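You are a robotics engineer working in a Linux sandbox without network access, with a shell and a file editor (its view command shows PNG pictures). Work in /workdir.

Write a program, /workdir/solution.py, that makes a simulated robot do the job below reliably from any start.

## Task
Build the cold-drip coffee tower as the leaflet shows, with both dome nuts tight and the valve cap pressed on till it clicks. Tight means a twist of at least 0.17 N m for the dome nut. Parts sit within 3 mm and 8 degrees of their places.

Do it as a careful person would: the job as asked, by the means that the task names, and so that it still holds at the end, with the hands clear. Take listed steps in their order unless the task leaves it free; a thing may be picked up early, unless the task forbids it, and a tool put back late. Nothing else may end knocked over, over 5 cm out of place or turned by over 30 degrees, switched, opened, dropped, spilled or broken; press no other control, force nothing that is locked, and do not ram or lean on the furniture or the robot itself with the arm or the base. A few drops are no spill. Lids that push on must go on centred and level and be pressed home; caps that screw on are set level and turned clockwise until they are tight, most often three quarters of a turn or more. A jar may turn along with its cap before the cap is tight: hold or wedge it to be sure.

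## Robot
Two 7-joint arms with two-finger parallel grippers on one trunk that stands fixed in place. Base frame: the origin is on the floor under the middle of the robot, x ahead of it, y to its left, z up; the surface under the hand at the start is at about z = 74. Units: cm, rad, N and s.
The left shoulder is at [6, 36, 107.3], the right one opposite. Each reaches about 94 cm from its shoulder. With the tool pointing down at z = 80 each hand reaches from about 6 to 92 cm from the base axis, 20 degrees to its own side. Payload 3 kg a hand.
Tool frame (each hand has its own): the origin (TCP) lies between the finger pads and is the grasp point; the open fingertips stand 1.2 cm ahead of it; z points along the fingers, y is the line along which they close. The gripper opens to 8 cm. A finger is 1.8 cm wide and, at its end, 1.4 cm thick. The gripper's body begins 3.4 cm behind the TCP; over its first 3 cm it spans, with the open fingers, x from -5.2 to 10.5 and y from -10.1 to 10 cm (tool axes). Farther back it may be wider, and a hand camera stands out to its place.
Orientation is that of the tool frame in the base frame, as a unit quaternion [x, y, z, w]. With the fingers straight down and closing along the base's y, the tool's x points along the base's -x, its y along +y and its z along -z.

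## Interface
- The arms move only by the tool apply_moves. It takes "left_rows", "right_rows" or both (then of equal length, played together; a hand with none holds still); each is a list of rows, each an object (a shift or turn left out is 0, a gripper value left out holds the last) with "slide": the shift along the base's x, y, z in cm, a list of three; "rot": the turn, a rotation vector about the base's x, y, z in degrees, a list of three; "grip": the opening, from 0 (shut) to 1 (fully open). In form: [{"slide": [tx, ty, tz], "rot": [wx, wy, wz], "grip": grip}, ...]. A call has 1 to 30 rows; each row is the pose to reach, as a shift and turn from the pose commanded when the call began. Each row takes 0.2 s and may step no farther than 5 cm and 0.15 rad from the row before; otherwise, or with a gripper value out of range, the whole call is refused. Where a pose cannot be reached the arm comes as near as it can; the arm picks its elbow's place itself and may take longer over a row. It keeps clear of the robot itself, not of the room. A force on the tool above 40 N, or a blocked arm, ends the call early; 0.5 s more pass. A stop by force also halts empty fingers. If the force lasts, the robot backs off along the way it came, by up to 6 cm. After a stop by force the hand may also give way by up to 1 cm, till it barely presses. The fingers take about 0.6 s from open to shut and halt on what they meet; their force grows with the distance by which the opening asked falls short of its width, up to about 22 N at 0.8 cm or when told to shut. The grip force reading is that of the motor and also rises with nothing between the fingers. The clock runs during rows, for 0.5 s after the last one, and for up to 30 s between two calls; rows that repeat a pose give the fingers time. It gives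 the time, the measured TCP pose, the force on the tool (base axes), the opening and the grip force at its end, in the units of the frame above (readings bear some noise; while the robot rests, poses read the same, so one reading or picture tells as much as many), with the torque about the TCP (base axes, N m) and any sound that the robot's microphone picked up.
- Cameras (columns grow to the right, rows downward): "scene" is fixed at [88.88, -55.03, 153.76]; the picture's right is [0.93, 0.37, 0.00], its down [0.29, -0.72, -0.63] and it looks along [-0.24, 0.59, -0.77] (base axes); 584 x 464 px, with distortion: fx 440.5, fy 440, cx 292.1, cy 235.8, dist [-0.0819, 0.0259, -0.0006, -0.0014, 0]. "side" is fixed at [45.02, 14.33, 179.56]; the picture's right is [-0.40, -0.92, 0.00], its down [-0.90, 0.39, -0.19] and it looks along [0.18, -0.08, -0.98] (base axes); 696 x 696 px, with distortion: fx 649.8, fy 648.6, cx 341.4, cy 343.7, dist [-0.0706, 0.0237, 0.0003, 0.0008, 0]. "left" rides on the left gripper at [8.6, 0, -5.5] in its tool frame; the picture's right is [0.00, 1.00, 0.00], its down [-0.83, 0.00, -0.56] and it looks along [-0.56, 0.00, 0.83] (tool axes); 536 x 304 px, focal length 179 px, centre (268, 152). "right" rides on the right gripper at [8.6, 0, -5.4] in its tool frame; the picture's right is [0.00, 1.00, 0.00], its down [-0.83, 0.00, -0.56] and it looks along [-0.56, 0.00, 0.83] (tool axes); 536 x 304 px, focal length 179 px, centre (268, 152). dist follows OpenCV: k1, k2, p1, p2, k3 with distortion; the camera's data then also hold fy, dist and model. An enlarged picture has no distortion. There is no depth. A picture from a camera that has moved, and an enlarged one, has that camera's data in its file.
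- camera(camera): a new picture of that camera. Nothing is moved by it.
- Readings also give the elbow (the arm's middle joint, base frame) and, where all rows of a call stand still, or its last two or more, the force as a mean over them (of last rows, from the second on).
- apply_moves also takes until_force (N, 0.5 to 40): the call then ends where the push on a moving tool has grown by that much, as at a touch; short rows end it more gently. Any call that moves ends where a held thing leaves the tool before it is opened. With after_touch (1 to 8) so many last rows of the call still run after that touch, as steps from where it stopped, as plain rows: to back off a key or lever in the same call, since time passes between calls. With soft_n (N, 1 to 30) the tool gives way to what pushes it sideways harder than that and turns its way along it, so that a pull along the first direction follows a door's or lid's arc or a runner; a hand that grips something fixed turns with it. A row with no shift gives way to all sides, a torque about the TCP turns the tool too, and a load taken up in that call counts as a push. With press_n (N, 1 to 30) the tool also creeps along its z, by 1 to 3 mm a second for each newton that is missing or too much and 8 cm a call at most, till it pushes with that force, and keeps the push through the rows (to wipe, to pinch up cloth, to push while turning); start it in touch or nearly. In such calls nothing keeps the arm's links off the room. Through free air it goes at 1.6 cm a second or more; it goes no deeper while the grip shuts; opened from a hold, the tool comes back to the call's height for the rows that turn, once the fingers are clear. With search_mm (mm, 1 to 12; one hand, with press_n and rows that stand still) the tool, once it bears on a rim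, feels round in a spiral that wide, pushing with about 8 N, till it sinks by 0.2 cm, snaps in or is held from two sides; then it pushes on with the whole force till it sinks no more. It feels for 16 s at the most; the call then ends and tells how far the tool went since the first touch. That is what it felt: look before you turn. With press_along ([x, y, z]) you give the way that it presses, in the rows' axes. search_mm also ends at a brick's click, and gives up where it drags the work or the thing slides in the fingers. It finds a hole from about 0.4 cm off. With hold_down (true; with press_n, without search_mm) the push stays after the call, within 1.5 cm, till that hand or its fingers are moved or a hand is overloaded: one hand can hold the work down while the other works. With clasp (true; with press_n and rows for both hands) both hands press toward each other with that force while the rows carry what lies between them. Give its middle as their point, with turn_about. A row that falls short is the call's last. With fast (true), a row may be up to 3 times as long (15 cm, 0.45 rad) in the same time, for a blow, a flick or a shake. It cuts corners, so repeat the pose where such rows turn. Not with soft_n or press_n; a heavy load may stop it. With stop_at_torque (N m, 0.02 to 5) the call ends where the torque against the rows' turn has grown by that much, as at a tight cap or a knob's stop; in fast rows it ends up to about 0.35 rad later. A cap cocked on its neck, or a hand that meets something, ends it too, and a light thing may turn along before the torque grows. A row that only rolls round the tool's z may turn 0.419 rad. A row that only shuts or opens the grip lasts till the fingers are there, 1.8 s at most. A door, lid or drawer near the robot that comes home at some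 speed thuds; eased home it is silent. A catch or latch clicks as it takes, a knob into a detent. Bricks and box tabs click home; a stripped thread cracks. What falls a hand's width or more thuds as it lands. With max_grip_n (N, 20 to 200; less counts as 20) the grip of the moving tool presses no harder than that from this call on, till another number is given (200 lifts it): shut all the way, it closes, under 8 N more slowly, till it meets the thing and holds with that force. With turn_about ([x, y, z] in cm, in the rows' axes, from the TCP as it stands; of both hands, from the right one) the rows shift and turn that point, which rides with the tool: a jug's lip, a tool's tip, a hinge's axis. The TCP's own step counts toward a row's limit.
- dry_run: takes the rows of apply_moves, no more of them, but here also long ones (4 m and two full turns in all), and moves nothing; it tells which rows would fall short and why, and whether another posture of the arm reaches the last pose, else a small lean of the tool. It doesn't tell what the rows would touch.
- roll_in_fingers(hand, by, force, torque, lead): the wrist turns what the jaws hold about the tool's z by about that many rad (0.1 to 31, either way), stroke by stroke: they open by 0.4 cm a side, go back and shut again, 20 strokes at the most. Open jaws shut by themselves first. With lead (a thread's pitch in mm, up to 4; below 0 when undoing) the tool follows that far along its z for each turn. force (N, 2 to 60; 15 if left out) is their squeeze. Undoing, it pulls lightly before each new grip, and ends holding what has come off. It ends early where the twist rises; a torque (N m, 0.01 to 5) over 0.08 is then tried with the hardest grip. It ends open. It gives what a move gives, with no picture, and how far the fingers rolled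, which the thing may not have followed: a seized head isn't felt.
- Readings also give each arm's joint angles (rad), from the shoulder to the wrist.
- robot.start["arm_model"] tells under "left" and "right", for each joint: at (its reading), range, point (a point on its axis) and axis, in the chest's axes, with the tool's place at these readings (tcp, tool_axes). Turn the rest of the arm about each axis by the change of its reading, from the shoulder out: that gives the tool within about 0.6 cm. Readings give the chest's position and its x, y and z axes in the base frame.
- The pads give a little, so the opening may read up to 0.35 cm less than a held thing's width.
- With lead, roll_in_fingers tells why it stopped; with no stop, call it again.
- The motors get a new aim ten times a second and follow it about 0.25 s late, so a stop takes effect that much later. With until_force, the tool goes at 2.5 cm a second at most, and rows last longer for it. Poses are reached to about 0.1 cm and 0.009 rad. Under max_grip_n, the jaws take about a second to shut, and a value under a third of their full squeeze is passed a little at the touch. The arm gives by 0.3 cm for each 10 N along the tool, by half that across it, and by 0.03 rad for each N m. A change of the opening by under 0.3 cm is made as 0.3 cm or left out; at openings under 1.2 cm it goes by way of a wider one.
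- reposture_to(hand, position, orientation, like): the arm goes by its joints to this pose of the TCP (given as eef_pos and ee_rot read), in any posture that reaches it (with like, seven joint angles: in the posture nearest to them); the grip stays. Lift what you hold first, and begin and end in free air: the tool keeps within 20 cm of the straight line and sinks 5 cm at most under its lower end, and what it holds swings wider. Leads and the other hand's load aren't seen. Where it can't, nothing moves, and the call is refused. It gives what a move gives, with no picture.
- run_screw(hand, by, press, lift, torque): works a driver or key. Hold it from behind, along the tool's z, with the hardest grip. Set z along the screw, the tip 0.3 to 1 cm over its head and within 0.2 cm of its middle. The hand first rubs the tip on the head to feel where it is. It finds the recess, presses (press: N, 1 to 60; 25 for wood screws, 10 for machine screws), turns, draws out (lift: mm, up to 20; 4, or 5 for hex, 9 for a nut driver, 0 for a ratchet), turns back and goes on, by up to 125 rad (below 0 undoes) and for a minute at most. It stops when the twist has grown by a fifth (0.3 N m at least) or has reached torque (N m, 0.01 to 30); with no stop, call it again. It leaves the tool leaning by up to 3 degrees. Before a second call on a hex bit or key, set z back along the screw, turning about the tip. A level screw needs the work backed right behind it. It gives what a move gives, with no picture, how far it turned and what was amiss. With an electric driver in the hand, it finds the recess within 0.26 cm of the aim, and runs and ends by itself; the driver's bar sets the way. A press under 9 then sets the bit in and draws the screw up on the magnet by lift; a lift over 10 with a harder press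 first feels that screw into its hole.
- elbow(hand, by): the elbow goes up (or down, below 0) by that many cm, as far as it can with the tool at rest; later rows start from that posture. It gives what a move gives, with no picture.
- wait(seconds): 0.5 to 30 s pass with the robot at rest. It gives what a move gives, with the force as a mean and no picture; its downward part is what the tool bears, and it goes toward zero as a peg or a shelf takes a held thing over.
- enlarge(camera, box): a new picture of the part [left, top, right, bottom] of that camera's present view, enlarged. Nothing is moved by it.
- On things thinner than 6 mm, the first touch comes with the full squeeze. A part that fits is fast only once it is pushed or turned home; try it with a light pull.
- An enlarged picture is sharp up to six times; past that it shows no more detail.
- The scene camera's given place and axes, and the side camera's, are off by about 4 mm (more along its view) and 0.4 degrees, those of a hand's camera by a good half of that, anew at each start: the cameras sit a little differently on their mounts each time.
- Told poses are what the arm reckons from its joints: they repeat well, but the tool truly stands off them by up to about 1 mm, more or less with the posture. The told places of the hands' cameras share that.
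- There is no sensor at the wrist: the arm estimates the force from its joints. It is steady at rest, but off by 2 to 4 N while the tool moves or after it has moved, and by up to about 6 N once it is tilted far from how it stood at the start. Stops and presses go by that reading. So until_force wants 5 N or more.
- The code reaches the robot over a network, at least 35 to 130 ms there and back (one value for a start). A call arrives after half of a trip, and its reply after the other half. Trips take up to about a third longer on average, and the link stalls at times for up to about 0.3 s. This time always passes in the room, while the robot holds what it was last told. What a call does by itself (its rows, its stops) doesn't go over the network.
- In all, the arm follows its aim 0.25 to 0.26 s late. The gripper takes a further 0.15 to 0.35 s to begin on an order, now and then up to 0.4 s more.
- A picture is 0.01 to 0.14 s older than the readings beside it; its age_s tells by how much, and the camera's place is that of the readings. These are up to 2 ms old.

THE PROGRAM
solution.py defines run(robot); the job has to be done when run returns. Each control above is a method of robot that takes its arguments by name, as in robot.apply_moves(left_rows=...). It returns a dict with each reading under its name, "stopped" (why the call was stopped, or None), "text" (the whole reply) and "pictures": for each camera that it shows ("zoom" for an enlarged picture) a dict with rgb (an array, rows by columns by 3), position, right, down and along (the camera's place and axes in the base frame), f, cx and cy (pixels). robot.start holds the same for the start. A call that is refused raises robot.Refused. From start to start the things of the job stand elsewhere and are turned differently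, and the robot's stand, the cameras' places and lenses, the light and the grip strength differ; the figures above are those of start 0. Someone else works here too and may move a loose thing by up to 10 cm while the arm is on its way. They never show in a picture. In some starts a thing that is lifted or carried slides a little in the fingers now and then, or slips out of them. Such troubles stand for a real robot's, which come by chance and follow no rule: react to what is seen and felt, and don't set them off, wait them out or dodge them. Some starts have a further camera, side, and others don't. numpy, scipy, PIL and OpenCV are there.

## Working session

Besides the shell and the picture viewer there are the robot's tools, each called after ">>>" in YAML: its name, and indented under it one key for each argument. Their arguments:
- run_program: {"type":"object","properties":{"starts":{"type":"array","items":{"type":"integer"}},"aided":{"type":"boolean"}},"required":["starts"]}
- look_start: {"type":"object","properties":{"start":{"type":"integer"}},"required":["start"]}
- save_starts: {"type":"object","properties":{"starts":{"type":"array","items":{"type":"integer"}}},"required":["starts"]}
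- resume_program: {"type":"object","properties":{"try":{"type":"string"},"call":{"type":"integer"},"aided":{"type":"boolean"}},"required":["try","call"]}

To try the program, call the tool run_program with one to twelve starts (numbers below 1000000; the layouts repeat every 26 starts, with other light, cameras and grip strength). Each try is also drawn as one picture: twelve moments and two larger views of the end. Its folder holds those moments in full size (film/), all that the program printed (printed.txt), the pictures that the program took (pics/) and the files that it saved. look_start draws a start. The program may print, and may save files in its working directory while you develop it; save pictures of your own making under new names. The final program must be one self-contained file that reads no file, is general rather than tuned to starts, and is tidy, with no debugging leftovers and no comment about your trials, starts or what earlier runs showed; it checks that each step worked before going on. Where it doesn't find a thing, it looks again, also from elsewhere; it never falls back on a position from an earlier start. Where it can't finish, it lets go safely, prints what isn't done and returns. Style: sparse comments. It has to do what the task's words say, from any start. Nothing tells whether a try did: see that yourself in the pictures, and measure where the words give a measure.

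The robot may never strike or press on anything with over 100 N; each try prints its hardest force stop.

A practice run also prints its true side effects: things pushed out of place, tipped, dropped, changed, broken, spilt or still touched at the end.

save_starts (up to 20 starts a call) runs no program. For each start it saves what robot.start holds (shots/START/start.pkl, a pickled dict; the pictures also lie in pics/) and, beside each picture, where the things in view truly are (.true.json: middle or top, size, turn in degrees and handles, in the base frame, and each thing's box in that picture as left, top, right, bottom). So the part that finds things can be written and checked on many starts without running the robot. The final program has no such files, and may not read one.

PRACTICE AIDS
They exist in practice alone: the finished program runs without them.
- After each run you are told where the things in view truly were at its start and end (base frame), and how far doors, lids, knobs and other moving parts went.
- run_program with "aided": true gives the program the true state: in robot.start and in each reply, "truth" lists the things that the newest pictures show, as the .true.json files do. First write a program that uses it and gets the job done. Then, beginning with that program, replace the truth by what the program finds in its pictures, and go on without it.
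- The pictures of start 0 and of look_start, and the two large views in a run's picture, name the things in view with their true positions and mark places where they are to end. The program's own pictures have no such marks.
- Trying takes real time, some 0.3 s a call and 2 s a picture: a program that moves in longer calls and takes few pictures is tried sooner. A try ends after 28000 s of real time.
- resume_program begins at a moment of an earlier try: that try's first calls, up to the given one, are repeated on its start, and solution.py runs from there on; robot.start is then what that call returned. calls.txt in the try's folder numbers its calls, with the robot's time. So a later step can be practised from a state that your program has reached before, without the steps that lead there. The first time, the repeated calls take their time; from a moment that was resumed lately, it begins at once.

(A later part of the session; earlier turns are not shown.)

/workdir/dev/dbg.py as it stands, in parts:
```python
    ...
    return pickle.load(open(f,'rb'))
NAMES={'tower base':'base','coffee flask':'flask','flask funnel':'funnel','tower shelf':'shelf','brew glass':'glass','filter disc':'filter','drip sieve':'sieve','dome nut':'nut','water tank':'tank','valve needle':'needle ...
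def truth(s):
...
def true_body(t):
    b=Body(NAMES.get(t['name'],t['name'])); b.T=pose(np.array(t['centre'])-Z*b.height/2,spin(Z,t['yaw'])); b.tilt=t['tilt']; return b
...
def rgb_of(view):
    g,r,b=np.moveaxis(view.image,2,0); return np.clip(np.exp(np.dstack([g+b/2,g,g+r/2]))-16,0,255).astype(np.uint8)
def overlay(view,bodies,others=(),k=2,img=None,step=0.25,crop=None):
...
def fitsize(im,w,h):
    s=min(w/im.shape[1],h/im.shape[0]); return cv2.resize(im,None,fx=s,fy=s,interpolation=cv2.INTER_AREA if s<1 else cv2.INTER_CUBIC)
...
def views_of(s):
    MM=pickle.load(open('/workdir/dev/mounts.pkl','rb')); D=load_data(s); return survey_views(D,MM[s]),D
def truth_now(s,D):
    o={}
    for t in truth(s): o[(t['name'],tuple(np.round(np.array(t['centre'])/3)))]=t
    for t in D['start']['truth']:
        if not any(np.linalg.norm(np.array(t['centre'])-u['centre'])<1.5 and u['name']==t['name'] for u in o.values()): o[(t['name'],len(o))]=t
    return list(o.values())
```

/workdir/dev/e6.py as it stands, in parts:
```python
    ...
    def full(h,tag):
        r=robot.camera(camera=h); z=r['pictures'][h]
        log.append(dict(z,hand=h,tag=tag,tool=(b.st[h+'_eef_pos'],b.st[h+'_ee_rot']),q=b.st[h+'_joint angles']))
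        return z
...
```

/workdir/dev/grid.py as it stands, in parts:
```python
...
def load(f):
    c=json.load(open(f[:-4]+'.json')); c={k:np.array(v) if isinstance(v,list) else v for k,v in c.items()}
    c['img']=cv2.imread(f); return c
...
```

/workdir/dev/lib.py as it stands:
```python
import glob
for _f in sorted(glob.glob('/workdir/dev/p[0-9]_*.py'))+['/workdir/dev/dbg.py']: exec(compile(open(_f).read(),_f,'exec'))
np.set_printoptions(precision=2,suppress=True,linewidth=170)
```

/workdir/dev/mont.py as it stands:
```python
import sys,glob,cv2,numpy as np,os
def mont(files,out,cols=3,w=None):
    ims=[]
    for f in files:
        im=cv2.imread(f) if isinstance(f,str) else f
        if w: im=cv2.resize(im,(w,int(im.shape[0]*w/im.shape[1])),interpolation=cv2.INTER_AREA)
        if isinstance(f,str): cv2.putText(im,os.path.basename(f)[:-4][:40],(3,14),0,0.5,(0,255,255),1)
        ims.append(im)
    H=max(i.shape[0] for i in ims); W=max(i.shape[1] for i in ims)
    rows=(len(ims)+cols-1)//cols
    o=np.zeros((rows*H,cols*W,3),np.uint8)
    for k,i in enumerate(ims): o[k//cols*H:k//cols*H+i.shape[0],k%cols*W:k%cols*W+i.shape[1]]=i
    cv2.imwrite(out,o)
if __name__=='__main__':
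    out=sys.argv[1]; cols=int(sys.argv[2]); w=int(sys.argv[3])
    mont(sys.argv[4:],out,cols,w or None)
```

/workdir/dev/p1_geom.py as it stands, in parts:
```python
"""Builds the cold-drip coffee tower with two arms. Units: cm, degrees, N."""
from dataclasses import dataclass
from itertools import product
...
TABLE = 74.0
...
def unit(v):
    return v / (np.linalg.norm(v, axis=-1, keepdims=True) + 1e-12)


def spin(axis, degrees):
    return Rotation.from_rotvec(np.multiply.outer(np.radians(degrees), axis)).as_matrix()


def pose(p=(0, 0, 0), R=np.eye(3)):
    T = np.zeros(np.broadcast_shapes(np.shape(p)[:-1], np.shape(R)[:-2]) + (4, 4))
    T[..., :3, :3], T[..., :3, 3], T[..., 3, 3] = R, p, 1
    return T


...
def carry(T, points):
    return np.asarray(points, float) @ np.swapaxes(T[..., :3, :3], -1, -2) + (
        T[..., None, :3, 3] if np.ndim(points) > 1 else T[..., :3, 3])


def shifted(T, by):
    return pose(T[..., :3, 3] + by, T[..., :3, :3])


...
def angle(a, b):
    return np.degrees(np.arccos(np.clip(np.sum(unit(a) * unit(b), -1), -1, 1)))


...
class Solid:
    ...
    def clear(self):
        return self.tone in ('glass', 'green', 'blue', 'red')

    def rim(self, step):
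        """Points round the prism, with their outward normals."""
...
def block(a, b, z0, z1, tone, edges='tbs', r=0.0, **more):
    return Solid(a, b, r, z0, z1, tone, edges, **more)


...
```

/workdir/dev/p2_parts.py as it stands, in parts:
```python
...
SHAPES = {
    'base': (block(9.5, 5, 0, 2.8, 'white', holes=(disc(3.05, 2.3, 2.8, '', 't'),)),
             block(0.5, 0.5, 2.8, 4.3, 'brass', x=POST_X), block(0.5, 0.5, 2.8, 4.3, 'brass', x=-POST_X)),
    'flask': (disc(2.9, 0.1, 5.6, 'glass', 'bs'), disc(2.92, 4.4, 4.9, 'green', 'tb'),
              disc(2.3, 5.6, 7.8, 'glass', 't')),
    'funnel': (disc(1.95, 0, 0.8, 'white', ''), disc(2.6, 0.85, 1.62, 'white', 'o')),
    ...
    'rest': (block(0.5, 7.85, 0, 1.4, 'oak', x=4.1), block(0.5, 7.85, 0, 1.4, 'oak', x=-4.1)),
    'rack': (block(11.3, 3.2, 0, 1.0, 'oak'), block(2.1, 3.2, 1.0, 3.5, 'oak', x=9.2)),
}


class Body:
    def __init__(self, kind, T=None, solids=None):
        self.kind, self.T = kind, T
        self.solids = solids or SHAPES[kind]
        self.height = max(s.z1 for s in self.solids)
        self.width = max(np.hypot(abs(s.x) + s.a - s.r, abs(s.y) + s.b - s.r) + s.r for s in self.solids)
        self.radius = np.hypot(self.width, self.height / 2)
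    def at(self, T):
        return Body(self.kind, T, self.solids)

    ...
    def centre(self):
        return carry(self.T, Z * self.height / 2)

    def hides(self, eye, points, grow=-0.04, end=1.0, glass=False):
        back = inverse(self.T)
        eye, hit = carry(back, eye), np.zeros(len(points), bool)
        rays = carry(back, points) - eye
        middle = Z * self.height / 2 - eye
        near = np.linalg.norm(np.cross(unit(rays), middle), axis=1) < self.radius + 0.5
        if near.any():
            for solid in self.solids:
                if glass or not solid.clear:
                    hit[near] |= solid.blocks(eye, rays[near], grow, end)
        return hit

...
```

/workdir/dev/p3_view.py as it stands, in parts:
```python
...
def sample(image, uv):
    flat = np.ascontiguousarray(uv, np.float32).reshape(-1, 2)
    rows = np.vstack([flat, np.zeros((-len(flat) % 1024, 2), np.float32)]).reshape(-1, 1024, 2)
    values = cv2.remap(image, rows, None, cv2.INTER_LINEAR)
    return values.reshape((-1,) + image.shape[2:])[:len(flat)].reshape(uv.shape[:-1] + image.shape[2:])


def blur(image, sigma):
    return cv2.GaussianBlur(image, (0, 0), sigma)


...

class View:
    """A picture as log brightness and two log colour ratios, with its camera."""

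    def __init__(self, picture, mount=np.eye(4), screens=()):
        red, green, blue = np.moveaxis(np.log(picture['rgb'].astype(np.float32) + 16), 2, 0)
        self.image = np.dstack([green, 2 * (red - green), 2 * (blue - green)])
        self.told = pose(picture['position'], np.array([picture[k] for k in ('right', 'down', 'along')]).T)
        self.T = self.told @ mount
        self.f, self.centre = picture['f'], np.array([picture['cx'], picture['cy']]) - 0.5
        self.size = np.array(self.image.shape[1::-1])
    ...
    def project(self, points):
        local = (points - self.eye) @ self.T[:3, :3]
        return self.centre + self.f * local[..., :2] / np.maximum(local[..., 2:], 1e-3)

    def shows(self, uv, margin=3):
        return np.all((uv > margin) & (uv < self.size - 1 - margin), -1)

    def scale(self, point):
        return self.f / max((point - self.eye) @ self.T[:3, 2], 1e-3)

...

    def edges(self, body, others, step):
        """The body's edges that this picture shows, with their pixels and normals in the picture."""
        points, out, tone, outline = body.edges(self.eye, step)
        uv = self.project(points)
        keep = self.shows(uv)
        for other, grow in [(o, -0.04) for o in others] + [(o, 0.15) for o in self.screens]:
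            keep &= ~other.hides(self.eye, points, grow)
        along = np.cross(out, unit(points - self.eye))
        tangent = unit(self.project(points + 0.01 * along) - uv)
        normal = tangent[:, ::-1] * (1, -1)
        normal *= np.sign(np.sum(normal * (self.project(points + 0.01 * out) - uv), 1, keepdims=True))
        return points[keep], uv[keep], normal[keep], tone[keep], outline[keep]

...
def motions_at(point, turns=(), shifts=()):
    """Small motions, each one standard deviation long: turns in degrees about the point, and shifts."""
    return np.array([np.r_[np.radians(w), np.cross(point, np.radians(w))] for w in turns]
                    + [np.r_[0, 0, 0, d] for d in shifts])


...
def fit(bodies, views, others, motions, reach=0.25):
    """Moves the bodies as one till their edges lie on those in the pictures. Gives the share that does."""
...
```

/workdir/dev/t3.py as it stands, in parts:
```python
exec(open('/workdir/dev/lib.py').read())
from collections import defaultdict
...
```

```bash
cd /workdir; sed -i 's/np.zeros((-len(flat) % 1024, 2), np.float32)/np.zeros((1024 - len(flat) % 1024, 2), np.float32)/' dev/p3_view.py; python3 dev/t3.py
```

```text
0 [ 4.7   0.54 -0.78  5.    0.46 -0.8   4.75  0.54 -0.79  4.97  0.46 -0.8   4.77  0.55 -0.78  4.93  0.46 -0.79]
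3 [ 4.88  0.57 -0.86  4.78  0.58 -0.86  4.89  0.57 -0.85  4.79  0.58 -0.84  4.8   0.56 -0.83  4.78  0.57 -0.83]
6 [ 4.81  0.64 -0.88  4.73  0.49 -0.81  4.9   0.64 -0.88  4.74  0.49 -0.81  4.91  0.64 -0.86  4.71  0.5  -0.81]
9 [ 4.94  0.52 -0.85  5.03  0.51 -0.83  4.98  0.52 -0.84  5.03  0.52 -0.82  4.92  0.53 -0.83  5.02  0.51 -0.8 ]
12 [ 4.93  0.63 -0.88  4.81  0.61 -0.84  4.89  0.63 -0.87  4.84  0.61 -0.83  4.91  0.64 -0.86  4.73  0.61 -0.81]
15 [ 4.84  0.57 -0.83  4.89  0.6  -0.85  4.85  0.56 -0.82  4.9   0.59 -0.84  4.79  0.57 -0.8   4.89  0.6  -0.83]
18 [ 4.96  0.54 -0.81  4.91  0.66 -0.86  4.94  0.54 -0.8   4.91  0.66 -0.83  4.93  0.53 -0.78  4.82  0.67 -0.83]
base:brass         3 [-0.26 -0.26 -0.22] [0.02 0.13 0.15] [-0.51 -0.42 -0.06]
base:white         17206 [-0.5   0.17  0.34] [-0.34 -0.28 -0.06] [0.22 0.53 0.6 ]
filter:black       1065 [-1.14 -0.7  -0.61] [-0.37 -0.31 -0.1 ] [0.3  0.61 0.69]
filter:grain       3379 [-0.48 -0.09  0.09] [-0.25 -0.19 -0.1 ] [0.26 0.38 0.46]
flask:glass        4388 [-0.33 -0.21 -0.11] [-0.2  -0.12 -0.06] [0.14 0.21 0.34]
flask:green        2921 [-0.79 -0.43 -0.13] [-0.44 -0.16 -0.03] [-0.02  0.15  0.36]
funnel:white       4349 [-0.04  0.38  0.49] [-0.44 -0.36 -0.19] [0.41 0.59 0.67]
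glass:brass        570 [-0.99 -0.57 -0.41] [0.14 0.36 0.48] [-1.23 -0.7  -0.05]
glass:glass        3246 [-0.38 -0.19 -0.07] [-0.2  -0.14 -0.05] [0.12 0.25 0.37]
glass:red          1675 [-0.99 -0.46 -0.11] [-0.18 -0.05  0.54] [-0.28  0.19  0.43]
lid:dark           4874 [-1.07 -0.65 -0.35] [-0.1   0.14  0.29] [-0.06  0.35  0.57]
lower post:dark    8663 [-1.47 -1.09 -0.72] [0.16 0.35 0.48] [-0.32 -0.17  0.2 ]
needle:brass       2718 [-0.88 -0.62 -0.24] [0.11 0.31 0.56] [-1.43 -0.87 -0.02]
nut:brass          2664 [-0.63 -0.44 -0.22] [0.15 0.27 0.44] [-1.2  -0.88 -0.6 ]
shelf:             6 [-1.28 -0.89 -0.53] [-0.13  0.02  0.09] [0.14 0.24 0.53]
shelf:dark         14958 [-1.15 -0.61 -0.39] [-0.07  0.12  0.31] [-0.15  0.38  0.55]
sieve:white        4790 [-0.32 -0.04  0.44] [-0.47 -0.29  0.02] [0.02 0.56 0.74]
table              18711 [-0.33 -0.03  0.1 ] [-0.05  0.01  0.09] [-0.09  0.    0.09]
tank:blue          2430 [-0.77 -0.5  -0.1 ] [-0.75 -0.38 -0.06] [0.2  0.75 1.25]
tank:brass         572 [-0.83 -0.49 -0.29] [0.   0.3  0.45] [-1.04 -0.47  0.23]
tank:glass         5046 [-0.35 -0.16 -0.03] [-0.33 -0.16 -0.07] [0.14 0.29 0.55]
upper post:brass   807 [-0.37 -0.28 -0.12] [0.06 0.17 0.22] [-1.01 -0.74 -0.39]
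upper post:dark    7242 [-1.54 -1.13 -0.73] [0.15 0.32 0.47] [-0.3  -0.14  0.18]
```

```bash
cd /workdir; cat >> dev/dbg.py <<'E'
def ortho(V,z=74.5,res=.25,box=(30,104,-70,62)):
    xs=np.arange(box[1],box[0],-res); ys=np.arange(box[3],box[2],-res); g=np.dstack([*np.meshgrid(xs,ys,indexing='ij'),np.full((len(xs),len(ys)),z)])
    best=np.full(g.shape[:2],1e9); out=np.zeros(g.shape,np.uint8)
    for v in V:
        uv=v.project(g); d=np.where(v.shows(uv),np.linalg.norm(g-v.eye,axis=2),1e9); m=d<best; best[m]=d[m]; out[m]=sample(rgb_of(v),uv)[m]
    return out
E
python3 - <<'E'
exec(open('/workdir/dev/lib.py').read())
ims=[]
for s in (1,3,5,6,8,12,13,16,17,18,19,15):
    V,D=views_of(s); im=ortho(V); cv2.putText(im,str(s),(4,290),0,.8,(0,255,255),2); ims.append(im)
mont(ims,'v/a.png',3)
E
```

```text
(no output)
```

View /workdir/v/a.png

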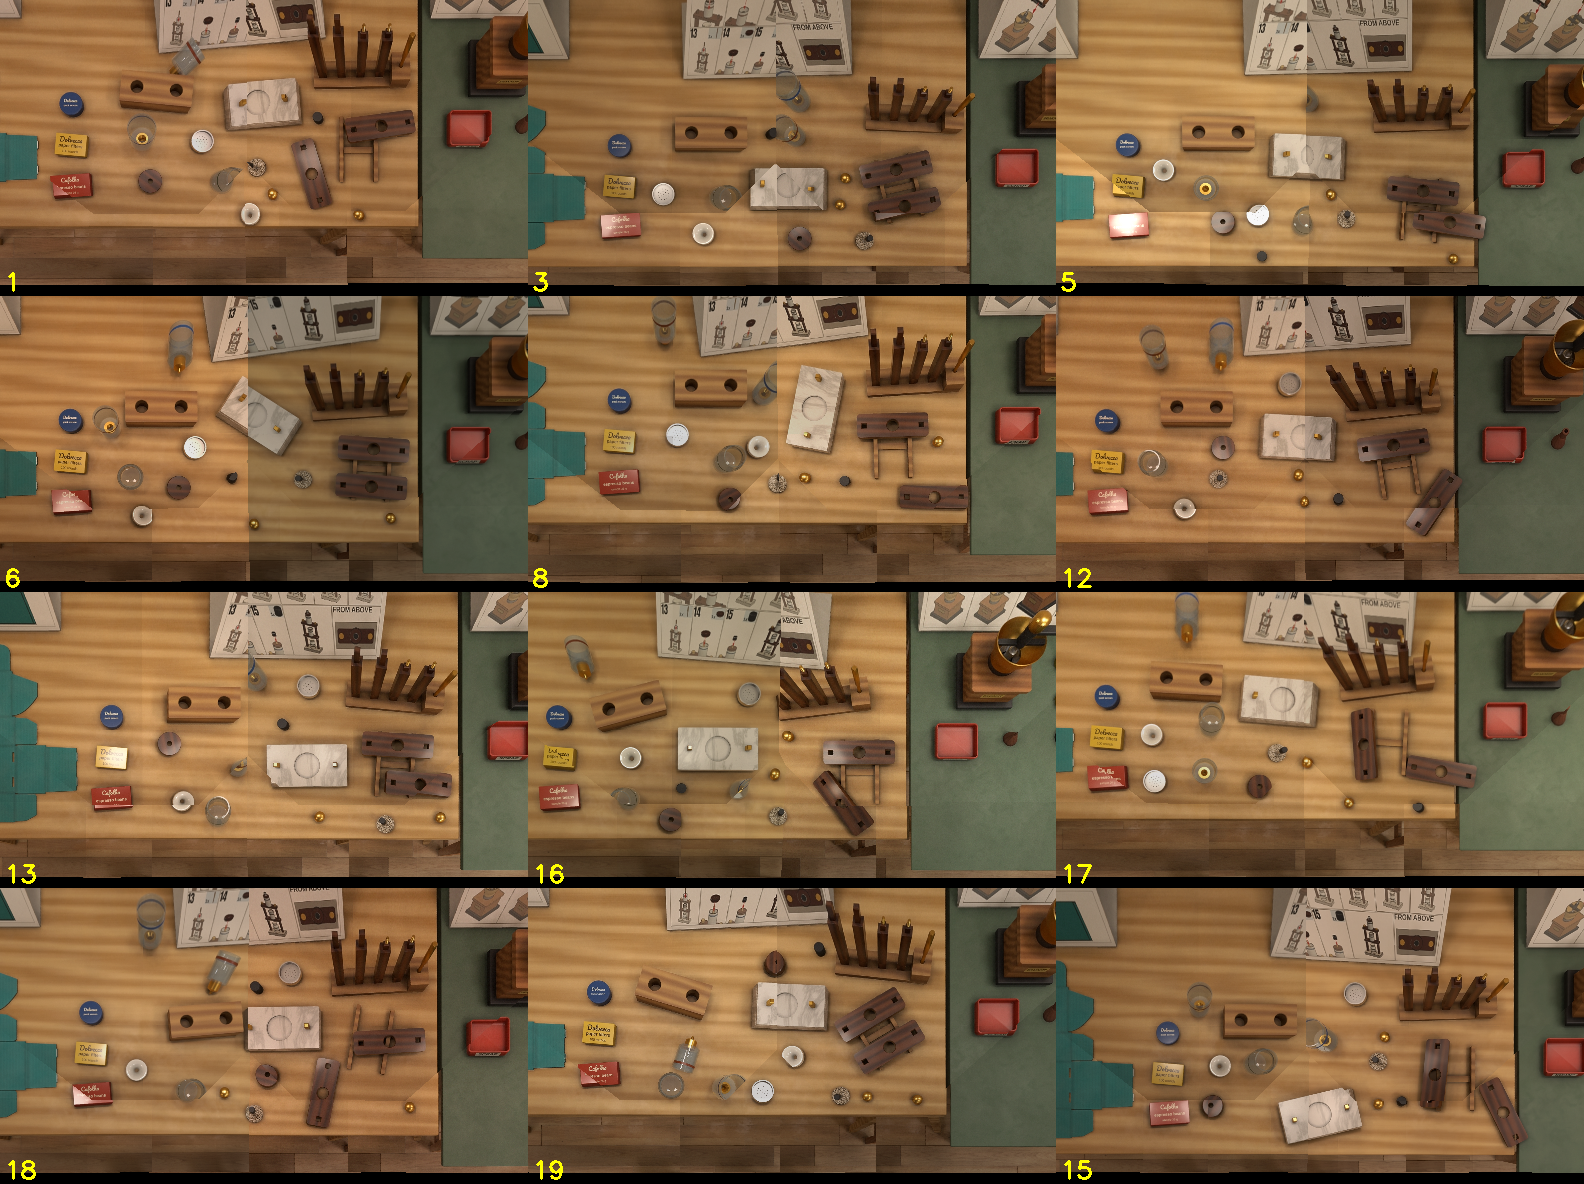

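```bash
cd /workdir; cat dev/grid.py | head -30; ls shots/*/pics/*side.png | tr '\n' ' '; python3 - <<'E'
import cv2,sys
sys.path.insert(0,'/workdir/dev')
from mont import mont
ims=[]
for s,c in ((0,'scene'),(0,'side')):
    im=cv2.imread(f'/workdir/shots/{s}/pics/000_{c}.png'); im=cv2.resize(im,None,fx=1.3,fy=1.3)
    for k in range(0,700,50):
        cv2.line(im,(int(k*1.3),0),(int(k*1.3),12),(0,255,255)); cv2.putText(im,str(k),(int(k*1.3),24),0,.4,(0,255,255))
        cv2.line(im,(0,int(k*1.3)),(12,int(k*1.3)),(0,255,255)); cv2.putText(im,str(k),(14,int(k*1.3)),0,.4,(0,255,255))
    ims.append(im)
mont(ims,'/workdir/v/a.png',2)
E
```

```text
import json,cv2,numpy as np
def load(f):
    c=json.load(open(f[:-4]+'.json')); c={k:np.array(v) if isinstance(v,list) else v for k,v in c.items()}
    c['img']=cv2.imread(f); return c
def proj(c,P):
    d=np.asarray(P)-c['position']; z=d@c['along']
    return np.stack([c['cx']+c['f']*(d@c['right'])/z-.5,c['cy']+c['f']*(d@c['down'])/z-.5],-1)
def plane(c,O,U,V,ur,vr,s=100,gain=1.0,step=0.5):
    u=np.arange(ur[0],ur[1],1/s); v=np.arange(vr[1],vr[0],-1/s)
    P=np.array(O)+u[None,:,None]*np.array(U)+v[:,None,None]*np.array(V)
    m=proj(c,P).astype(np.float32)
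    im=cv2.remap(c['img'],m[...,0],m[...,1],cv2.INTER_CUBIC)
    im=(255*np.clip(im/255.*gain,0,1)**0.7).astype(np.uint8)
    o=im.copy()
    for a in np.arange(np.ceil(ur[0]/step)*step,ur[1],step):
        x=int(round((a-ur[0])*s)); cv2.line(o,(x,0),(x,o.shape[0]),(255,255,0),1)
        if abs(a-round(a))<.01: cv2.putText(im,f'{a:g}',(x+2,12),0,.45,(0,255,255),1);cv2.putText(o,f'{a:g}',(x+2,12),0,.45,(0,255,255),1)
    for a in np.arange(np.ceil(vr[0]/step)*step,vr[1],step):
        y=int(round((vr[1]-a)*s)); cv2.line(o,(0,y),(o.shape[1],y),(255,255,0),1)
        if abs(a-round(a))<.01: cv2.putText(im,f'{a:g}',(2,y-2),0,.45,(0,255,255),1);cv2.putText(o,f'{a:g}',(2,y-2),0,.45,(0,255,255),1)
    return cv2.addWeighted(im,.7,o,.3,0)
shots/0/pics/000_side.png shots/1/pics/000_side.png shots/10/pics/000_side.png shots/11/pics/000_side.png shots/12/pics/000_side.png shots/13/pics/000_side.png shots/14/pics/000_side.png shots/15/pics/000_side.png shots/16/pics/000_side.png shots/17/pics/000_side.png shots/18/pics/000_side.png shots/19/pics/000_side.png shots/2/pics/000_side.png shots/3/pics/000_side.png shots/4/pics/000_side.png shots/5/pics/000_side.png shots/6/pics/000_side.png shots/7/pics/000_side.png shots/8/pics/000_side.png shots/9/pics/000_side.png 
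```

View /workdir/v/a.png

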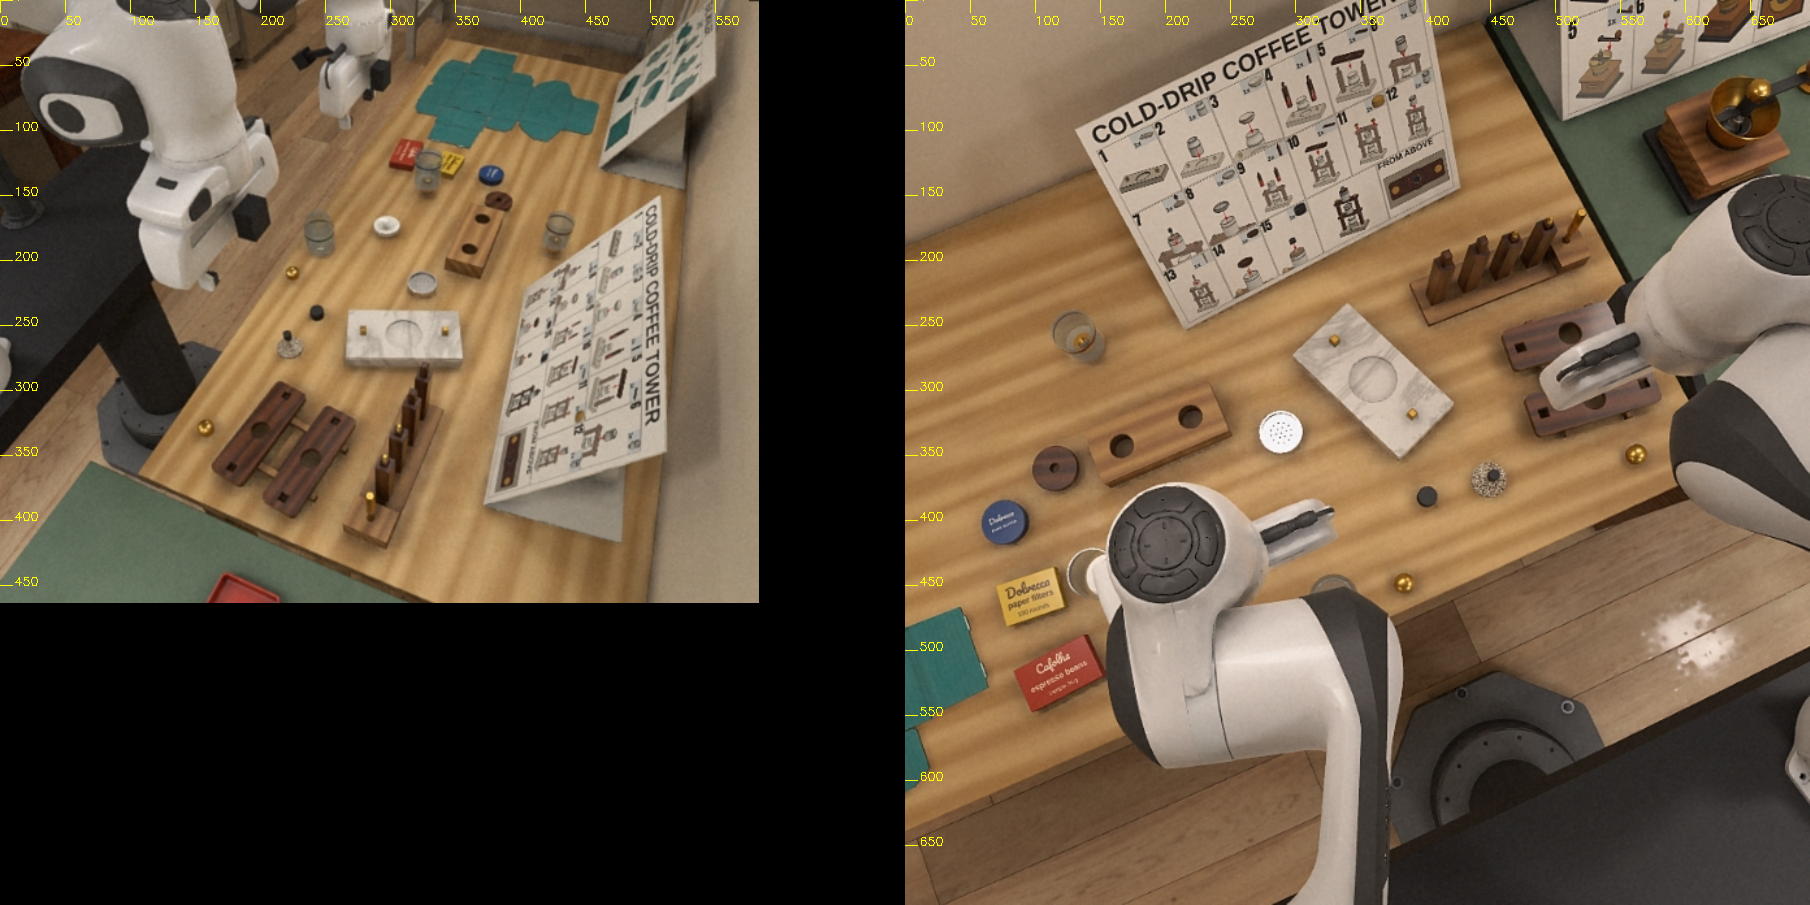

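```bash
cd /workdir; python3 - <<'E'
import json,numpy as np,cv2
np.set_printoptions(precision=2,suppress=True)
def ray(c,u,v):
    j=json.load(open(f'shots/0/pics/000_{c}.json')); K=np.array([[j['f'],0,j['cx']],[0,j['fy'],j['cy']],[0,0,1]])
    p=cv2.undistortPoints(np.array([[[u,v]]],float),K,np.array(j['dist']))[0,0]
    d=p[0]*np.array(j['right'])+p[1]*np.array(j['down'])+np.array(j['along']); return np.array(j['position']),d/np.linalg.norm(d)
def tri(a,b):
    A=0;B=0
    for o,d in (ray('scene',a[0]/1.3,a[1]/1.3),ray('side',(b[0]-905)/1.3,b[1]/1.3)):
        P=np.eye(3)-np.outer(d,d); A=A+P; B=B+P@o
    return np.linalg.solve(A,B)
bl,br,tl=tri((526,288),(1185,328)),tri((484,503),(1460,187)),tri((660,197),(1076,130))
print(bl,br,tl,np.linalg.norm(bl-br),np.linalg.norm(tl-bl),np.degrees(np.arccos((tl-bl)[2]/np.linalg.norm(tl-bl))))
o,d=ray('scene',650/1.3,580/1.3); print('table back',o+d*(74-o[2])/d[2])
E
```

```text
[87.88 19.38 74.27] [ 91.55 -22.51  74.1 ] [103.04  20.75  99.76] 42.05823369496235 29.686326590120014 30.840640408601274
table back [115.44 -24.64  74.  ]
```

```bash
cd /workdir; python3 - <<'E'
s=open('dev/p2_parts.py').read()
s=s.replace('''    'rack': (block(11.3, 3.2, 0, 1.0, 'oak'), block(2.1, 3.2, 1.0, 3.5, 'oak', x=9.2)),
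}
''','''    'rack': (block(11.3, 3.2, 0, 1.0, 'oak'), block(2.1, 3.2, 1.0, 3.5, 'oak', x=9.2)),
    'leaflet': (block(0.1, 21, 0, 29.7, 'white', 'bs'), block(6, 19, 6, 24, '', '', x=6.2)),
}
RACKED = (('lower post', -9.2, 1.0), ('lower post', -4.6, 1.0), ('upper post', 0.0, 1.0),
          ('upper post', 4.6, 1.0), ('needle', 9.3, 0.4))
SHAPES['full rack'] = SHAPES['rack'] + tuple(replace(s, x=x, z0=max(s.z0 + z, 1.0), z1=s.z1 + z + 0.1)
                                             for kind, x, z in RACKED for s in SHAPES[kind])
ROUND = ('flask', 'funnel', 'glass', 'filter', 'sieve', 'nut', 'tank', 'needle', 'lid', 'cap')
RINGS = ('green', 'blue', 'red')
''')
s=s.replace('''    def hides(self''','''    def hull(self, solid, step=2.0, grow=0.0):
        xy, normal = solid.rim(step)
        if not solid.r:
            xy, normal = np.array(list(product((1, -1), (1, -1)))), 0
            xy = xy * (solid.a + grow, solid.b + grow) + (solid.x, solid.y)
        return carry(self.T, [[*p, z] for p in xy + grow * normal for z in (solid.z0, solid.z1)])

    def hides(self''')
open('dev/p2_parts.py','w').write(s)
s=open('dev/p1_geom.py').read()
s=s.replace('from dataclasses import dataclass','from dataclasses import dataclass, replace')
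s=s.replace("return self.tone in ('glass', 'green', 'blue', 'red')","return self.tone == 'glass' or self.tone in RINGS")
open('dev/p1_geom.py','w').write(s)
s=open('dev/p3_view.py').read()
s=s.replace('''class View:
''','''# Mean and spread of each material's colour, against that of the wooden table.
TONES = {
    'table': ((-0.08, 0.01, 0.0), (0.22, 0.07, 0.09)),
    'white': ((0.1, -0.3, 0.55), (0.45, 0.15, 0.18)),
    'grain': ((-0.15, -0.19, 0.38), (0.25, 0.09, 0.12)),
    'glass': ((-0.2, -0.14, 0.25), (0.2, 0.08, 0.12)),
    'black': ((-0.9, -0.28, 0.58), (0.35, 0.15, 0.25)),
    'dark': ((-0.95, 0.2, 0.15), (0.4, 0.18, 0.3)),
    'oak': ((-0.45, 0.2, 0.0), (0.3, 0.1, 0.13)),
    'brass': ((-0.4, 0.26, -0.85), (0.4, 0.2, 0.35)),
    'green': ((-0.65, -0.42, 0.2), (0.3, 0.14, 0.17)),
    'blue': ((-0.6, -0.62, 1.1), (0.3, 0.22, 0.3)),
    'red': ((-0.75, 0.45, 0.1), (0.35, 0.25, 0.35)),
}
WOOD = np.array([0.56, -0.83], np.float32)


def likeness(image, mean, spread):
    return np.exp(-0.5 * np.sum(np.square((image - np.float32(mean)) / np.float32(spread)), -1))


class View:
''')
s=s.replace('''    def edges(self, body, others, step):''','''    def tone(self, name):
        """How much each pixel looks like that material rather than like the table."""
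        if 'even' not in self.cache:
            small = cv2.resize(self.image, None, fx=1 / 8, fy=1 / 8, interpolation=cv2.INTER_AREA)
            weight = likeness(small[..., 1:], WOOD, 0.12)[..., None] + 1e-6
            table = overall = np.sum(small * weight, (0, 1)) / weight.sum()
            for _ in range(4):
                weight = likeness(small - table, (0.1, 0, 0), (0.3, 0.09, 0.12))[..., None]
                table = (blur(small * weight, self.f / 70) + 0.03 * overall) / (
                    blur(weight, self.f / 70)[..., None] + 0.03)
            self.cache['even'] = blur(self.image, 1.2) - cv2.resize(table, tuple(self.size))
            self.cache['table'] = likeness(self.cache['even'], *TONES['table'])
        if name not in self.cache:
            like = likeness(self.cache['even'], *TONES[name])
            self.cache[name] = like / (like + self.cache['table'] + 0.06)
        return self.cache[name]

    def cover(self, bodies):
        """For each pixel, the height of the topmost of these bodies there."""
        heights = np.zeros(self.size[::-1], np.float32)
        hulls = [(body.hull(s, grow=0.1), body) for body in list(bodies) + list(self.screens) for s in body.solids]
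        for points, body in sorted(hulls, key=lambda pair: pair[0][:, 2].max()):
            if ((points - self.eye) @ self.T[:3, 2]).min() > 1:
                outline = cv2.convexHull(np.round(self.project(points)).astype(np.int32))
                cv2.fillConvexPoly(heights, outline, 0.0 if body.kind == 'leaflet' else points[:, 2].max())
        return heights

    def edges(self, body, others, step):''')
open('dev/p3_view.py','w').write(s)
E
cat > dev/p4_find.py <<'E'


# ---------------------------------------------------------------- finding things

CELL = 0.4
WORKTOP = (34, 104, -58, 58)
# Tilts in which a thing is looked for, each with its height over the table.
USUAL_RESTS = {'glass': ((0, 0.4), (55, 0), (90, 0)), 'tank': ((0, 0.4), (55, 0), (90, 0)),
               'shelf': ((0, 0), (0, 1.4), (0, 2.4)), 'leaflet': ((30, 0),)}


class Stack:
    """What several views show of a material on level planes over a part of the table."""

    def __init__(self, views, known, box):
        self.views, self.covers, self.cache = views, [view.cover(known) for view in views], {}
        self.corner = np.array([box[0], box[2]], float)
        self.shape = int((box[1] - box[0]) / CELL), int((box[3] - box[2]) / CELL)

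    def layer(self, tone, z):
        if (tone, z) not in self.cache:
            total, count = np.zeros((2,) + self.shape, np.float32)
            for view, cover in zip(self.views, self.covers):
                plane = view.T[:3, :3].T @ np.array([CELL * Y, CELL * X, np.r_[self.corner, z] - view.eye]).T
                to_pixels = np.vstack([view.f * plane[:2] + np.outer(view.centre, plane[2]), plane[2]])
                value, top = (cv2.warpPerspective(image, to_pixels, self.shape[::-1], borderValue=outside,
                                                  flags=cv2.WARP_INVERSE_MAP | cv2.INTER_LINEAR)
                              for image, outside in ((view.tone(tone), 0), (cover, 999)))
                total += value * (top < z + 0.3)
                count += top < z + 0.3
            self.cache[tone, z] = np.pad(total / np.maximum(count, 1.2), 80)
        return self.cache[tone, z]

    def match(self, marks):
        score = np.zeros(self.shape, np.float32)
        for tone, (x, y, z), weight in marks:
            i, j = 80 + round(x / CELL), 80 + round(y / CELL)
            score += weight * self.layer(tone, round(2 * z) / 2)[i:i + self.shape[0], j:j + self.shape[1]]
        return score


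def marks_of(kind):
    """Points just inside and just outside a thing that should and should not have its colour."""
    marks, solids = [], [s for s in SHAPES[kind] if s.tone and s.edges]
    sizes = np.array([np.sqrt((s.a + s.b) * max(s.z1 - s.z0, 2.0)) for s in solids])
    for s, size in zip(solids, sizes / sizes.sum()):
        xy, normal = s.rim(2.0)
        keep = slice(None, None, 2 if s.r == s.a else 1)
        top = min(s.z1, s.z0 + 10) - min(0.25, (s.z1 - s.z0) / 2)
        zs = np.arange(top, s.z0, -2.5)
        inset = 0.05 if s.tone in RINGS else min(0.45, 0.6 * s.a)
        for offset, sign in ((-inset, 1), (0.8, -1)):
            points = [np.r_[p, z] for p in (xy + offset * normal)[keep] for z in zs]
            marks += [(s.tone, p, sign * size / len(points)) for p in points]
    return marks


def resting(kind, tilt, yaw=0.0, lift=0.0):
    """The thing tilted and turned on the table, with its middle over the origin."""
    body = Body(kind, pose(R=spin(Z, yaw) @ spin(Y, tilt)))
    lowest = min(body.hull(s)[:, 2].min() for s in body.solids if s.tone)
    return body.at(shifted(body.T, np.r_[-body.centre[:2], TABLE + lift - lowest]))


def candidates(kind, stack, rests, count):
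    marks, found = marks_of(kind), []
    for tilt, lift in rests:
        yaws = np.arange(0, 360, 15) if tilt else [0] if kind in ROUND else np.arange(0, 180, 7.5)
        yaws = {'leaflet': np.arange(-24, 25, 3), 'full rack': np.arange(0, 360, 7.5)}.get(kind, yaws)
        bodies = [resting(kind, tilt, yaw, lift) for yaw in yaws]
        scores = np.array([stack.match([(tone, carry(body.T, p), w) for tone, p, w in marks]) for body in bodies])
        best = scores.max(0)
        for i, j in np.argwhere((best == cv2.dilate(best, np.ones((7, 7)))) & (best > 0.12)):
            body = bodies[scores[:, i, j].argmax()]
            found.append((best[i, j], body.at(shifted(body.T, np.r_[stack.corner + CELL * np.array([i, j]), 0]))))
    found.sort(key=lambda pair: -pair[0])
    return [body for score, body in found[:count] if score > 0.4 * found[0][0]]


def freedom(body, rough=1.0):
    """The motions that a thing on the table may need, to come from a guess to its true pose."""
    along, across = body.T[:3, 2], body.T[:3, 1]
    if body.kind == 'shelf':
        turns, rise = [5 * Z, 6 * body.T[:3, 0], 3 * across], 0.6
    elif angle(along, Z) > 20 and body.kind != 'leaflet':
        turns, rise = [8 * Z, 4 * unit(np.cross(along, Z) + 1e-6 * X)], 0.3
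    else:
        turns, rise = [] if body.kind in ROUND else [4 * Z], 0.4 if body.kind in ('glass', 'tank') else 0.1
    return motions_at(body.centre, rough * np.array(turns), rough * np.array([0.5 * X, 0.5 * Y, rise * Z]))


def contrast(body, views, others):
    """How well the colours just inside and outside the body's outline suit it."""
    values = []
    for view in views:
        _, uv, normal, tones, outline = view.edges(body, others, 0.4)
        step = 0.3 * view.scale(body.centre) * normal
        for tone in set(tones) - {''}:
            if tone in RINGS:
                continue
            keep = outline & (tones == tone)
            values += list(sample(view.tone(tone), (uv - step)[keep]) - sample(view.tone(tone), (uv + step)[keep]))
    return np.mean(values) if values else 0.0


def ring_colour(body, views):
    ring = next((s for s in body.solids if s.tone in RINGS), None)
    if ring is None:
        return None
    xy, _ = ring.rim(0.5)
    points = carry(body.T, np.c_[xy, np.full(len(xy), (ring.z0 + ring.z1) / 2)])
    return max(np.mean(sample(view.tone(ring.tone), view.project(points))) for view in views)


def search(kind, views, known, box=WORKTOP, rests=None, count=5):
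    """The likeliest poses of a thing that is none of the known ones, best first, each with its merit."""
    found = []
    for body in candidates(kind, Stack(views, known, box), rests or USUAL_RESTS.get(kind, ((0, 0),)), count):
        near = sorted((view for view in views if view.shows(view.project(body.centre), -60)),
                      key=lambda view: np.linalg.norm(view.eye - body.centre))[:4]
        near = views if kind == 'leaflet' else near
        others = [o for o in known if np.linalg.norm(o.centre - body.centre) < o.radius + body.radius + 12]
        fit([body], near, others, freedom(body), 0.5)
        share = fit([body], near, others, freedom(body, 0.5), 0.2)
        found.append(((share, contrast(body, near, others), ring_colour(body, near)), body))
    return found
E
cat > dev/t4.py <<'E'
exec(open('/workdir/dev/lib.py').read())
for s in map(int,sys.argv[1:]):
    V,D=views_of(s); B=[true_body(t) for t in truth_now(s,D)]; known=[]
    for kind in ('base','full rack','leaflet','shelf','shelf','holder','tank','glass','flask','lid','filter','sieve','funnel','cap','nut','nut'):
        t=time.time(); F=search(kind,V,known)
        def err(b):
            e=[np.linalg.norm(b.centre-o.centre) for o in B if o.kind==kind]; return min(e) if e else -1
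        print(s,kind,'%.1fs'%(time.time()-t),' | '.join('%s%.2f %.2f%s (%.0f,%.0f) e%.1f'%('*' if 0<=err(b)<1 else '',m[0],m[1],'' if m[2] is None else ' r%.2f'%m[2],*b.centre[:2],err(b)) for m,b in F))
        if F: known.append(max(F,key=lambda p:p[0][0]+p[0][1]+(p[0][2] or 0))[1])
    mont([overlay(V[i],known,k=1,step=.4)[::-1,::-1] for i in (4,5,2,1)],'v/a.png',2)
E
python3 dev/t4.py 1
```

```text
1 base 1.3s *0.51 0.78 (77,-4) e0.1 | 0.34 0.46 (99,-9) e22.6 | 0.27 0.42 (99,-5) e21.6 | 0.27 0.38 (99,-3) e21.4 | 0.17 0.05 (98,14) e27.3
1 full rack 4.6s 0.63 0.60 (85,-28) e-1.0 | 0.51 0.32 (85,-23) e-1.0 | 0.44 0.34 (85,-33) e-1.0 | 0.14 0.07 (87,-19) e-1.0 | 0.17 0.13 (84,-19) e-1.0
1 leaflet 0.4s 
1 shelf 1.4s *0.71 0.60 (61,-16) e0.2 | 0.28 0.35 (72,-33) e1.1 | *0.44 0.45 (72,-32) e0.4 | 0.41 0.08 (85,-28) e14.0 | 0.39 0.38 (73,-33) e1.3
1 shelf 1.4s 0.28 0.35 (72,-33) e1.1 | *0.44 0.45 (72,-32) e0.4 | 0.41 0.08 (85,-28) e14.0 | 0.39 0.38 (73,-33) e1.3 | 0.24 0.16 (85,-25) e15.5
1 holder 1.0s 0.56 0.40 (80,23) e-1.0 | 0.15 0.04 (84,-23) e-1.0 | 0.24 0.13 (85,-26) e-1.0 | 0.21 -0.08 (89,-29) e-1.0 | 0.37 0.31 (86,-33) e-1.0
1 tank 1.7s *0.49 0.71 r0.64 (69,27) e0.2 | 0.40 0.16 r0.15 (103,-52) e86.1 | 0.10 0.06 r0.02 (50,-25) e54.7 | 0.11 0.07 r0.00 (53,-5) e35.2 | 0.20 -0.00 r0.28 (80,-57) e84.3
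1 glass 1.6s 0.14 0.10 r0.25 (48,-27) e58.4 | 0.22 0.07 r0.69 (86,-57) e73.9 | 0.12 0.15 r0.05 (53,-5) e39.8 | 0.07 0.05 r0.06 (50,-26) e56.0 | 0.18 0.08 r0.52 (82,-28) e45.0
1 flask 0.3s *0.46 0.83 r0.53 (59,7) e0.2
1 lid 0.5s *0.65 0.46 (59,25) e0.1 | 0.17 0.05 (67,-29) e54.8 | 0.20 0.13 (100,-16) e57.9 | 0.12 0.08 (45,-39) e65.5 | 0.26 0.06 (85,-32) e62.5
1 filter 0.5s *0.57 0.89 (62,-2) e0.3 | 0.27 0.24 (97,-13) e36.1
1 sieve 0.4s *0.59 0.70 (69,12) e0.2 | 0.32 0.66 (50,-0) e22.1 | 0.19 0.05 (101,-56) e75.0 | 0.18 0.15 (101,-48) e67.7 | 0.19 0.25 (96,-17) e39.9
1 funnel 0.3s *0.62 0.86 (50,-1) e0.2 | 0.70 0.78 (69,12) e22.2 | 0.17 0.26 (62,-3) e11.9 | 0.21 0.07 (102,-57) e76.1 | 0.26 0.28 (96,-17) e48.3
1 cap 0.2s 0.69 0.73 (74,-18) e-1.0 | 0.19 0.21 (80,-57) e-1.0 | 0.27 0.25 (92,-55) e-1.0 | 0.21 0.18 (82,-55) e-1.0 | 0.32 0.11 (95,-4) e-1.0
1 nut 0.3s *0.44 0.90 (55,-6) e0.1 | 0.48 0.89 (50,-28) e22.3 | 0.28 0.07 (82,-58) e58.1 | 0.27 0.18 (44,-39) e35.2 | 0.14 0.10 (65,40) e47.1
1 nut 0.3s *0.44 0.90 (55,-6) e0.1 | 0.28 0.07 (82,-58) e58.1 | 0.27 0.18 (44,-39) e35.2 | 0.14 0.10 (65,40) e47.1 | 0.18 0.10 (68,40) e48.1
```

```bash
cd /workdir; python3 - <<'E'
s=open('dev/p2_parts.py').read()
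s=s.replace("""(block(0.1, 21, 0, 29.7, 'white', 'bs'), block(6, 19, 6, 24, '', '', x=6.2)),""","""(block(14.85, 21, 0, 0.1, 'white', 't'), block(9, 19, -12, -0.2, '', '')),""")
open('dev/p2_parts.py','w').write(s)
s=open('dev/p4_find.py').read()
s=s.replace("'leaflet': ((30, 0),)","'leaflet': ((-60, 0),)")
s=s.replace("WORKTOP = (34, 104, -58, 58)","WORKTOP = (34, 106, -56, 58)")
open('dev/p4_find.py','w').write(s)
E
python3 dev/t4.py 1 | grep -E "leaflet|glass"
```

```text
1 leaflet 1.3s 0.82 0.73 (100,2) e-1.0 | 0.10 0.01 (68,0) e-1.0 | 0.10 -0.01 (69,4) e-1.0 | 0.09 0.00 (68,7) e-1.0 | 0.10 0.02 (68,-2) e-1.0
1 glass 1.6s 0.14 0.10 r0.25 (48,-27) e58.4 | 0.12 0.15 r0.05 (53,-5) e39.8 | 0.07 0.05 r0.06 (50,-26) e56.0 | 0.36 0.67 r0.06 (104,-52) e71.6 | 0.18 0.08 r0.52 (82,-28) e45.0
```

```bash
cd /workdir; python3 - <<'E'
exec(open('/workdir/dev/lib.py').read())
ims=[]
for s in range(20):
    V,D=views_of(s)
    for t in truth_now(s,D):
        if t['tilt']>3: print(s,t['name'],t['centre'],t['tilt'],t['yaw'],t['foot_top_z'])
        if t['tilt']>3 and t['name'] in('brew glass','water tank') and s in(1,6,12,16,17,18):
            c=np.array(t['centre']); vs=sorted([v for v in V if v.shows(v.project(c),-30)],key=lambda v:np.linalg.norm(v.eye-c))[:2]
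            for v in vs:
                u,w=v.project(c).astype(int); im=cv2.copyMakeBorder(rgb_of(v),120,120,120,120,0)[w+20:w+220,u+20:u+220][::-1,::-1]; im=cv2.resize(im,None,fx=1.4,fy=1.4); cv2.putText(im,str(s),(4,20),0,.7,(0,255,255),2); ims.append(im)
mont(ims,'v/a.png',6)
E
```

```text
1 tower shelf [71.9, -32.8, 75.9] 9 -79.0 [74.0, 77.8]
1 brew glass [86.2, 17.0, 76.9] 55 -114.0 [71.5, 82.3]
5 tower shelf [48.2, -36.7, 75.6] 7 -98.0 [74.0, 77.3]
6 water tank [88.1, 17.5, 76.9] 90 -93.0 [73.8, 80.0]
7 tower shelf [68.0, -30.7, 75.8] 8 -88.0 [74.0, 77.7]
10 brew glass [81.2, 27.6, 76.6] 90 -1.0 [73.7, 79.5]
12 water tank [88.8, 21.2, 76.8] 90 89.0 [72.8, 80.9]
13 tower shelf [56.1, -42.0, 75.8] 8 -94.0 [74.0, 77.7]
14 tower shelf [62.9, -38.1, 75.9] 9 -85.0 [74.0, 77.8]
15 tower shelf [57.5, -32.4, 75.9] 21 -5.0 [74.0, 77.7]
16 tower shelf [51.3, -16.6, 75.7] 24 -143.0 [74.0, 77.4]
16 brew glass [85.3, 47.6, 76.5] 90 106.0 [73.5, 79.6]
17 tower shelf [65.7, -15.2, 75.7] 17 -175.0 [74.0, 77.5]
17 water tank [94.5, 29.1, 76.9] 90 90.0 [72.9, 81.0]
18 brew glass [80.7, 8.2, 76.9] 54 -5.0 [72.0, 81.8]
19 brew glass [62.5, 22.4, 76.5] 90 -108.0 [73.5, 79.6]
```

View /workdir/v/a.png

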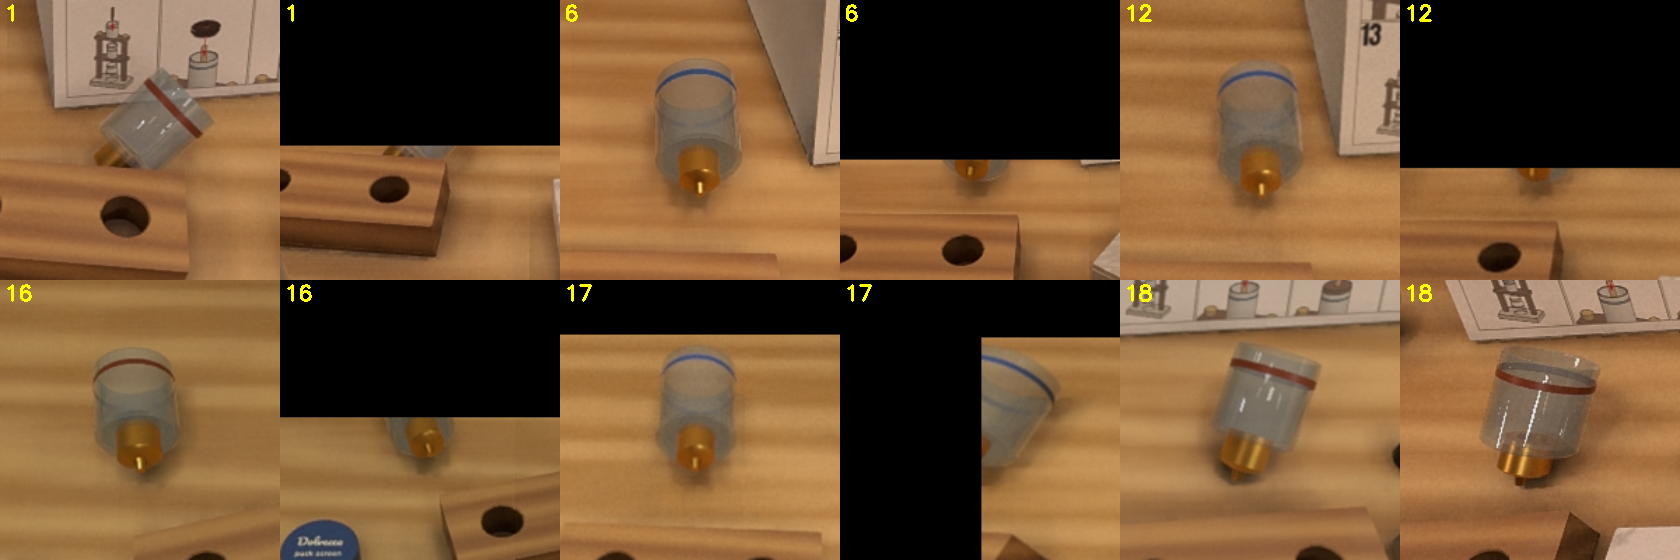

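```bash
cd /workdir; python3 - <<'E'
exec(open('/workdir/dev/lib.py').read())
V,D=views_of(1); known=[]
for kind in ('base','full rack','leaflet','holder'):
    F=search(kind,V,known); known.append(max(F,key=lambda p:p[0][0]+p[0][1])[1])
ims=[]
for i in (4,5):
  for tn in ('glass','red','brass'):
    ims.append(cv2.cvtColor(fitsize((V[i].tone(tn)*255).astype(np.uint8)[::-1,::-1],600,400),8))
st=Stack(V,known,WORKTOP); marks=marks_of('glass'); print(len(marks))
sc=[]
for yaw in range(0,360,15):
    b=resting('glass',55,yaw); sc.append([st.match([(t,carry(b.T,p),w) for t,p,w in marks if t==tn]) for tn in('glass','red','brass')])
sc=np.array(sc); print(b.centre); i,j=int((86.2-34)/.4),int((17+56)/.4)
w=sc[:,:,i-2:i+3,j-2:j+3]; k=np.unravel_index(w.sum(1).argmax(),w.sum(1).shape); print(k,w[k[0],:,k[1],k[2]], sc.sum(1).max())
mont(ims,'v/a.png',3)
E
```

```text
144
[ 0.    0.   77.03]
(np.int64(20), np.int64(2), np.int64(3)) [0.03 0.08 0.05] 0.20358437
```

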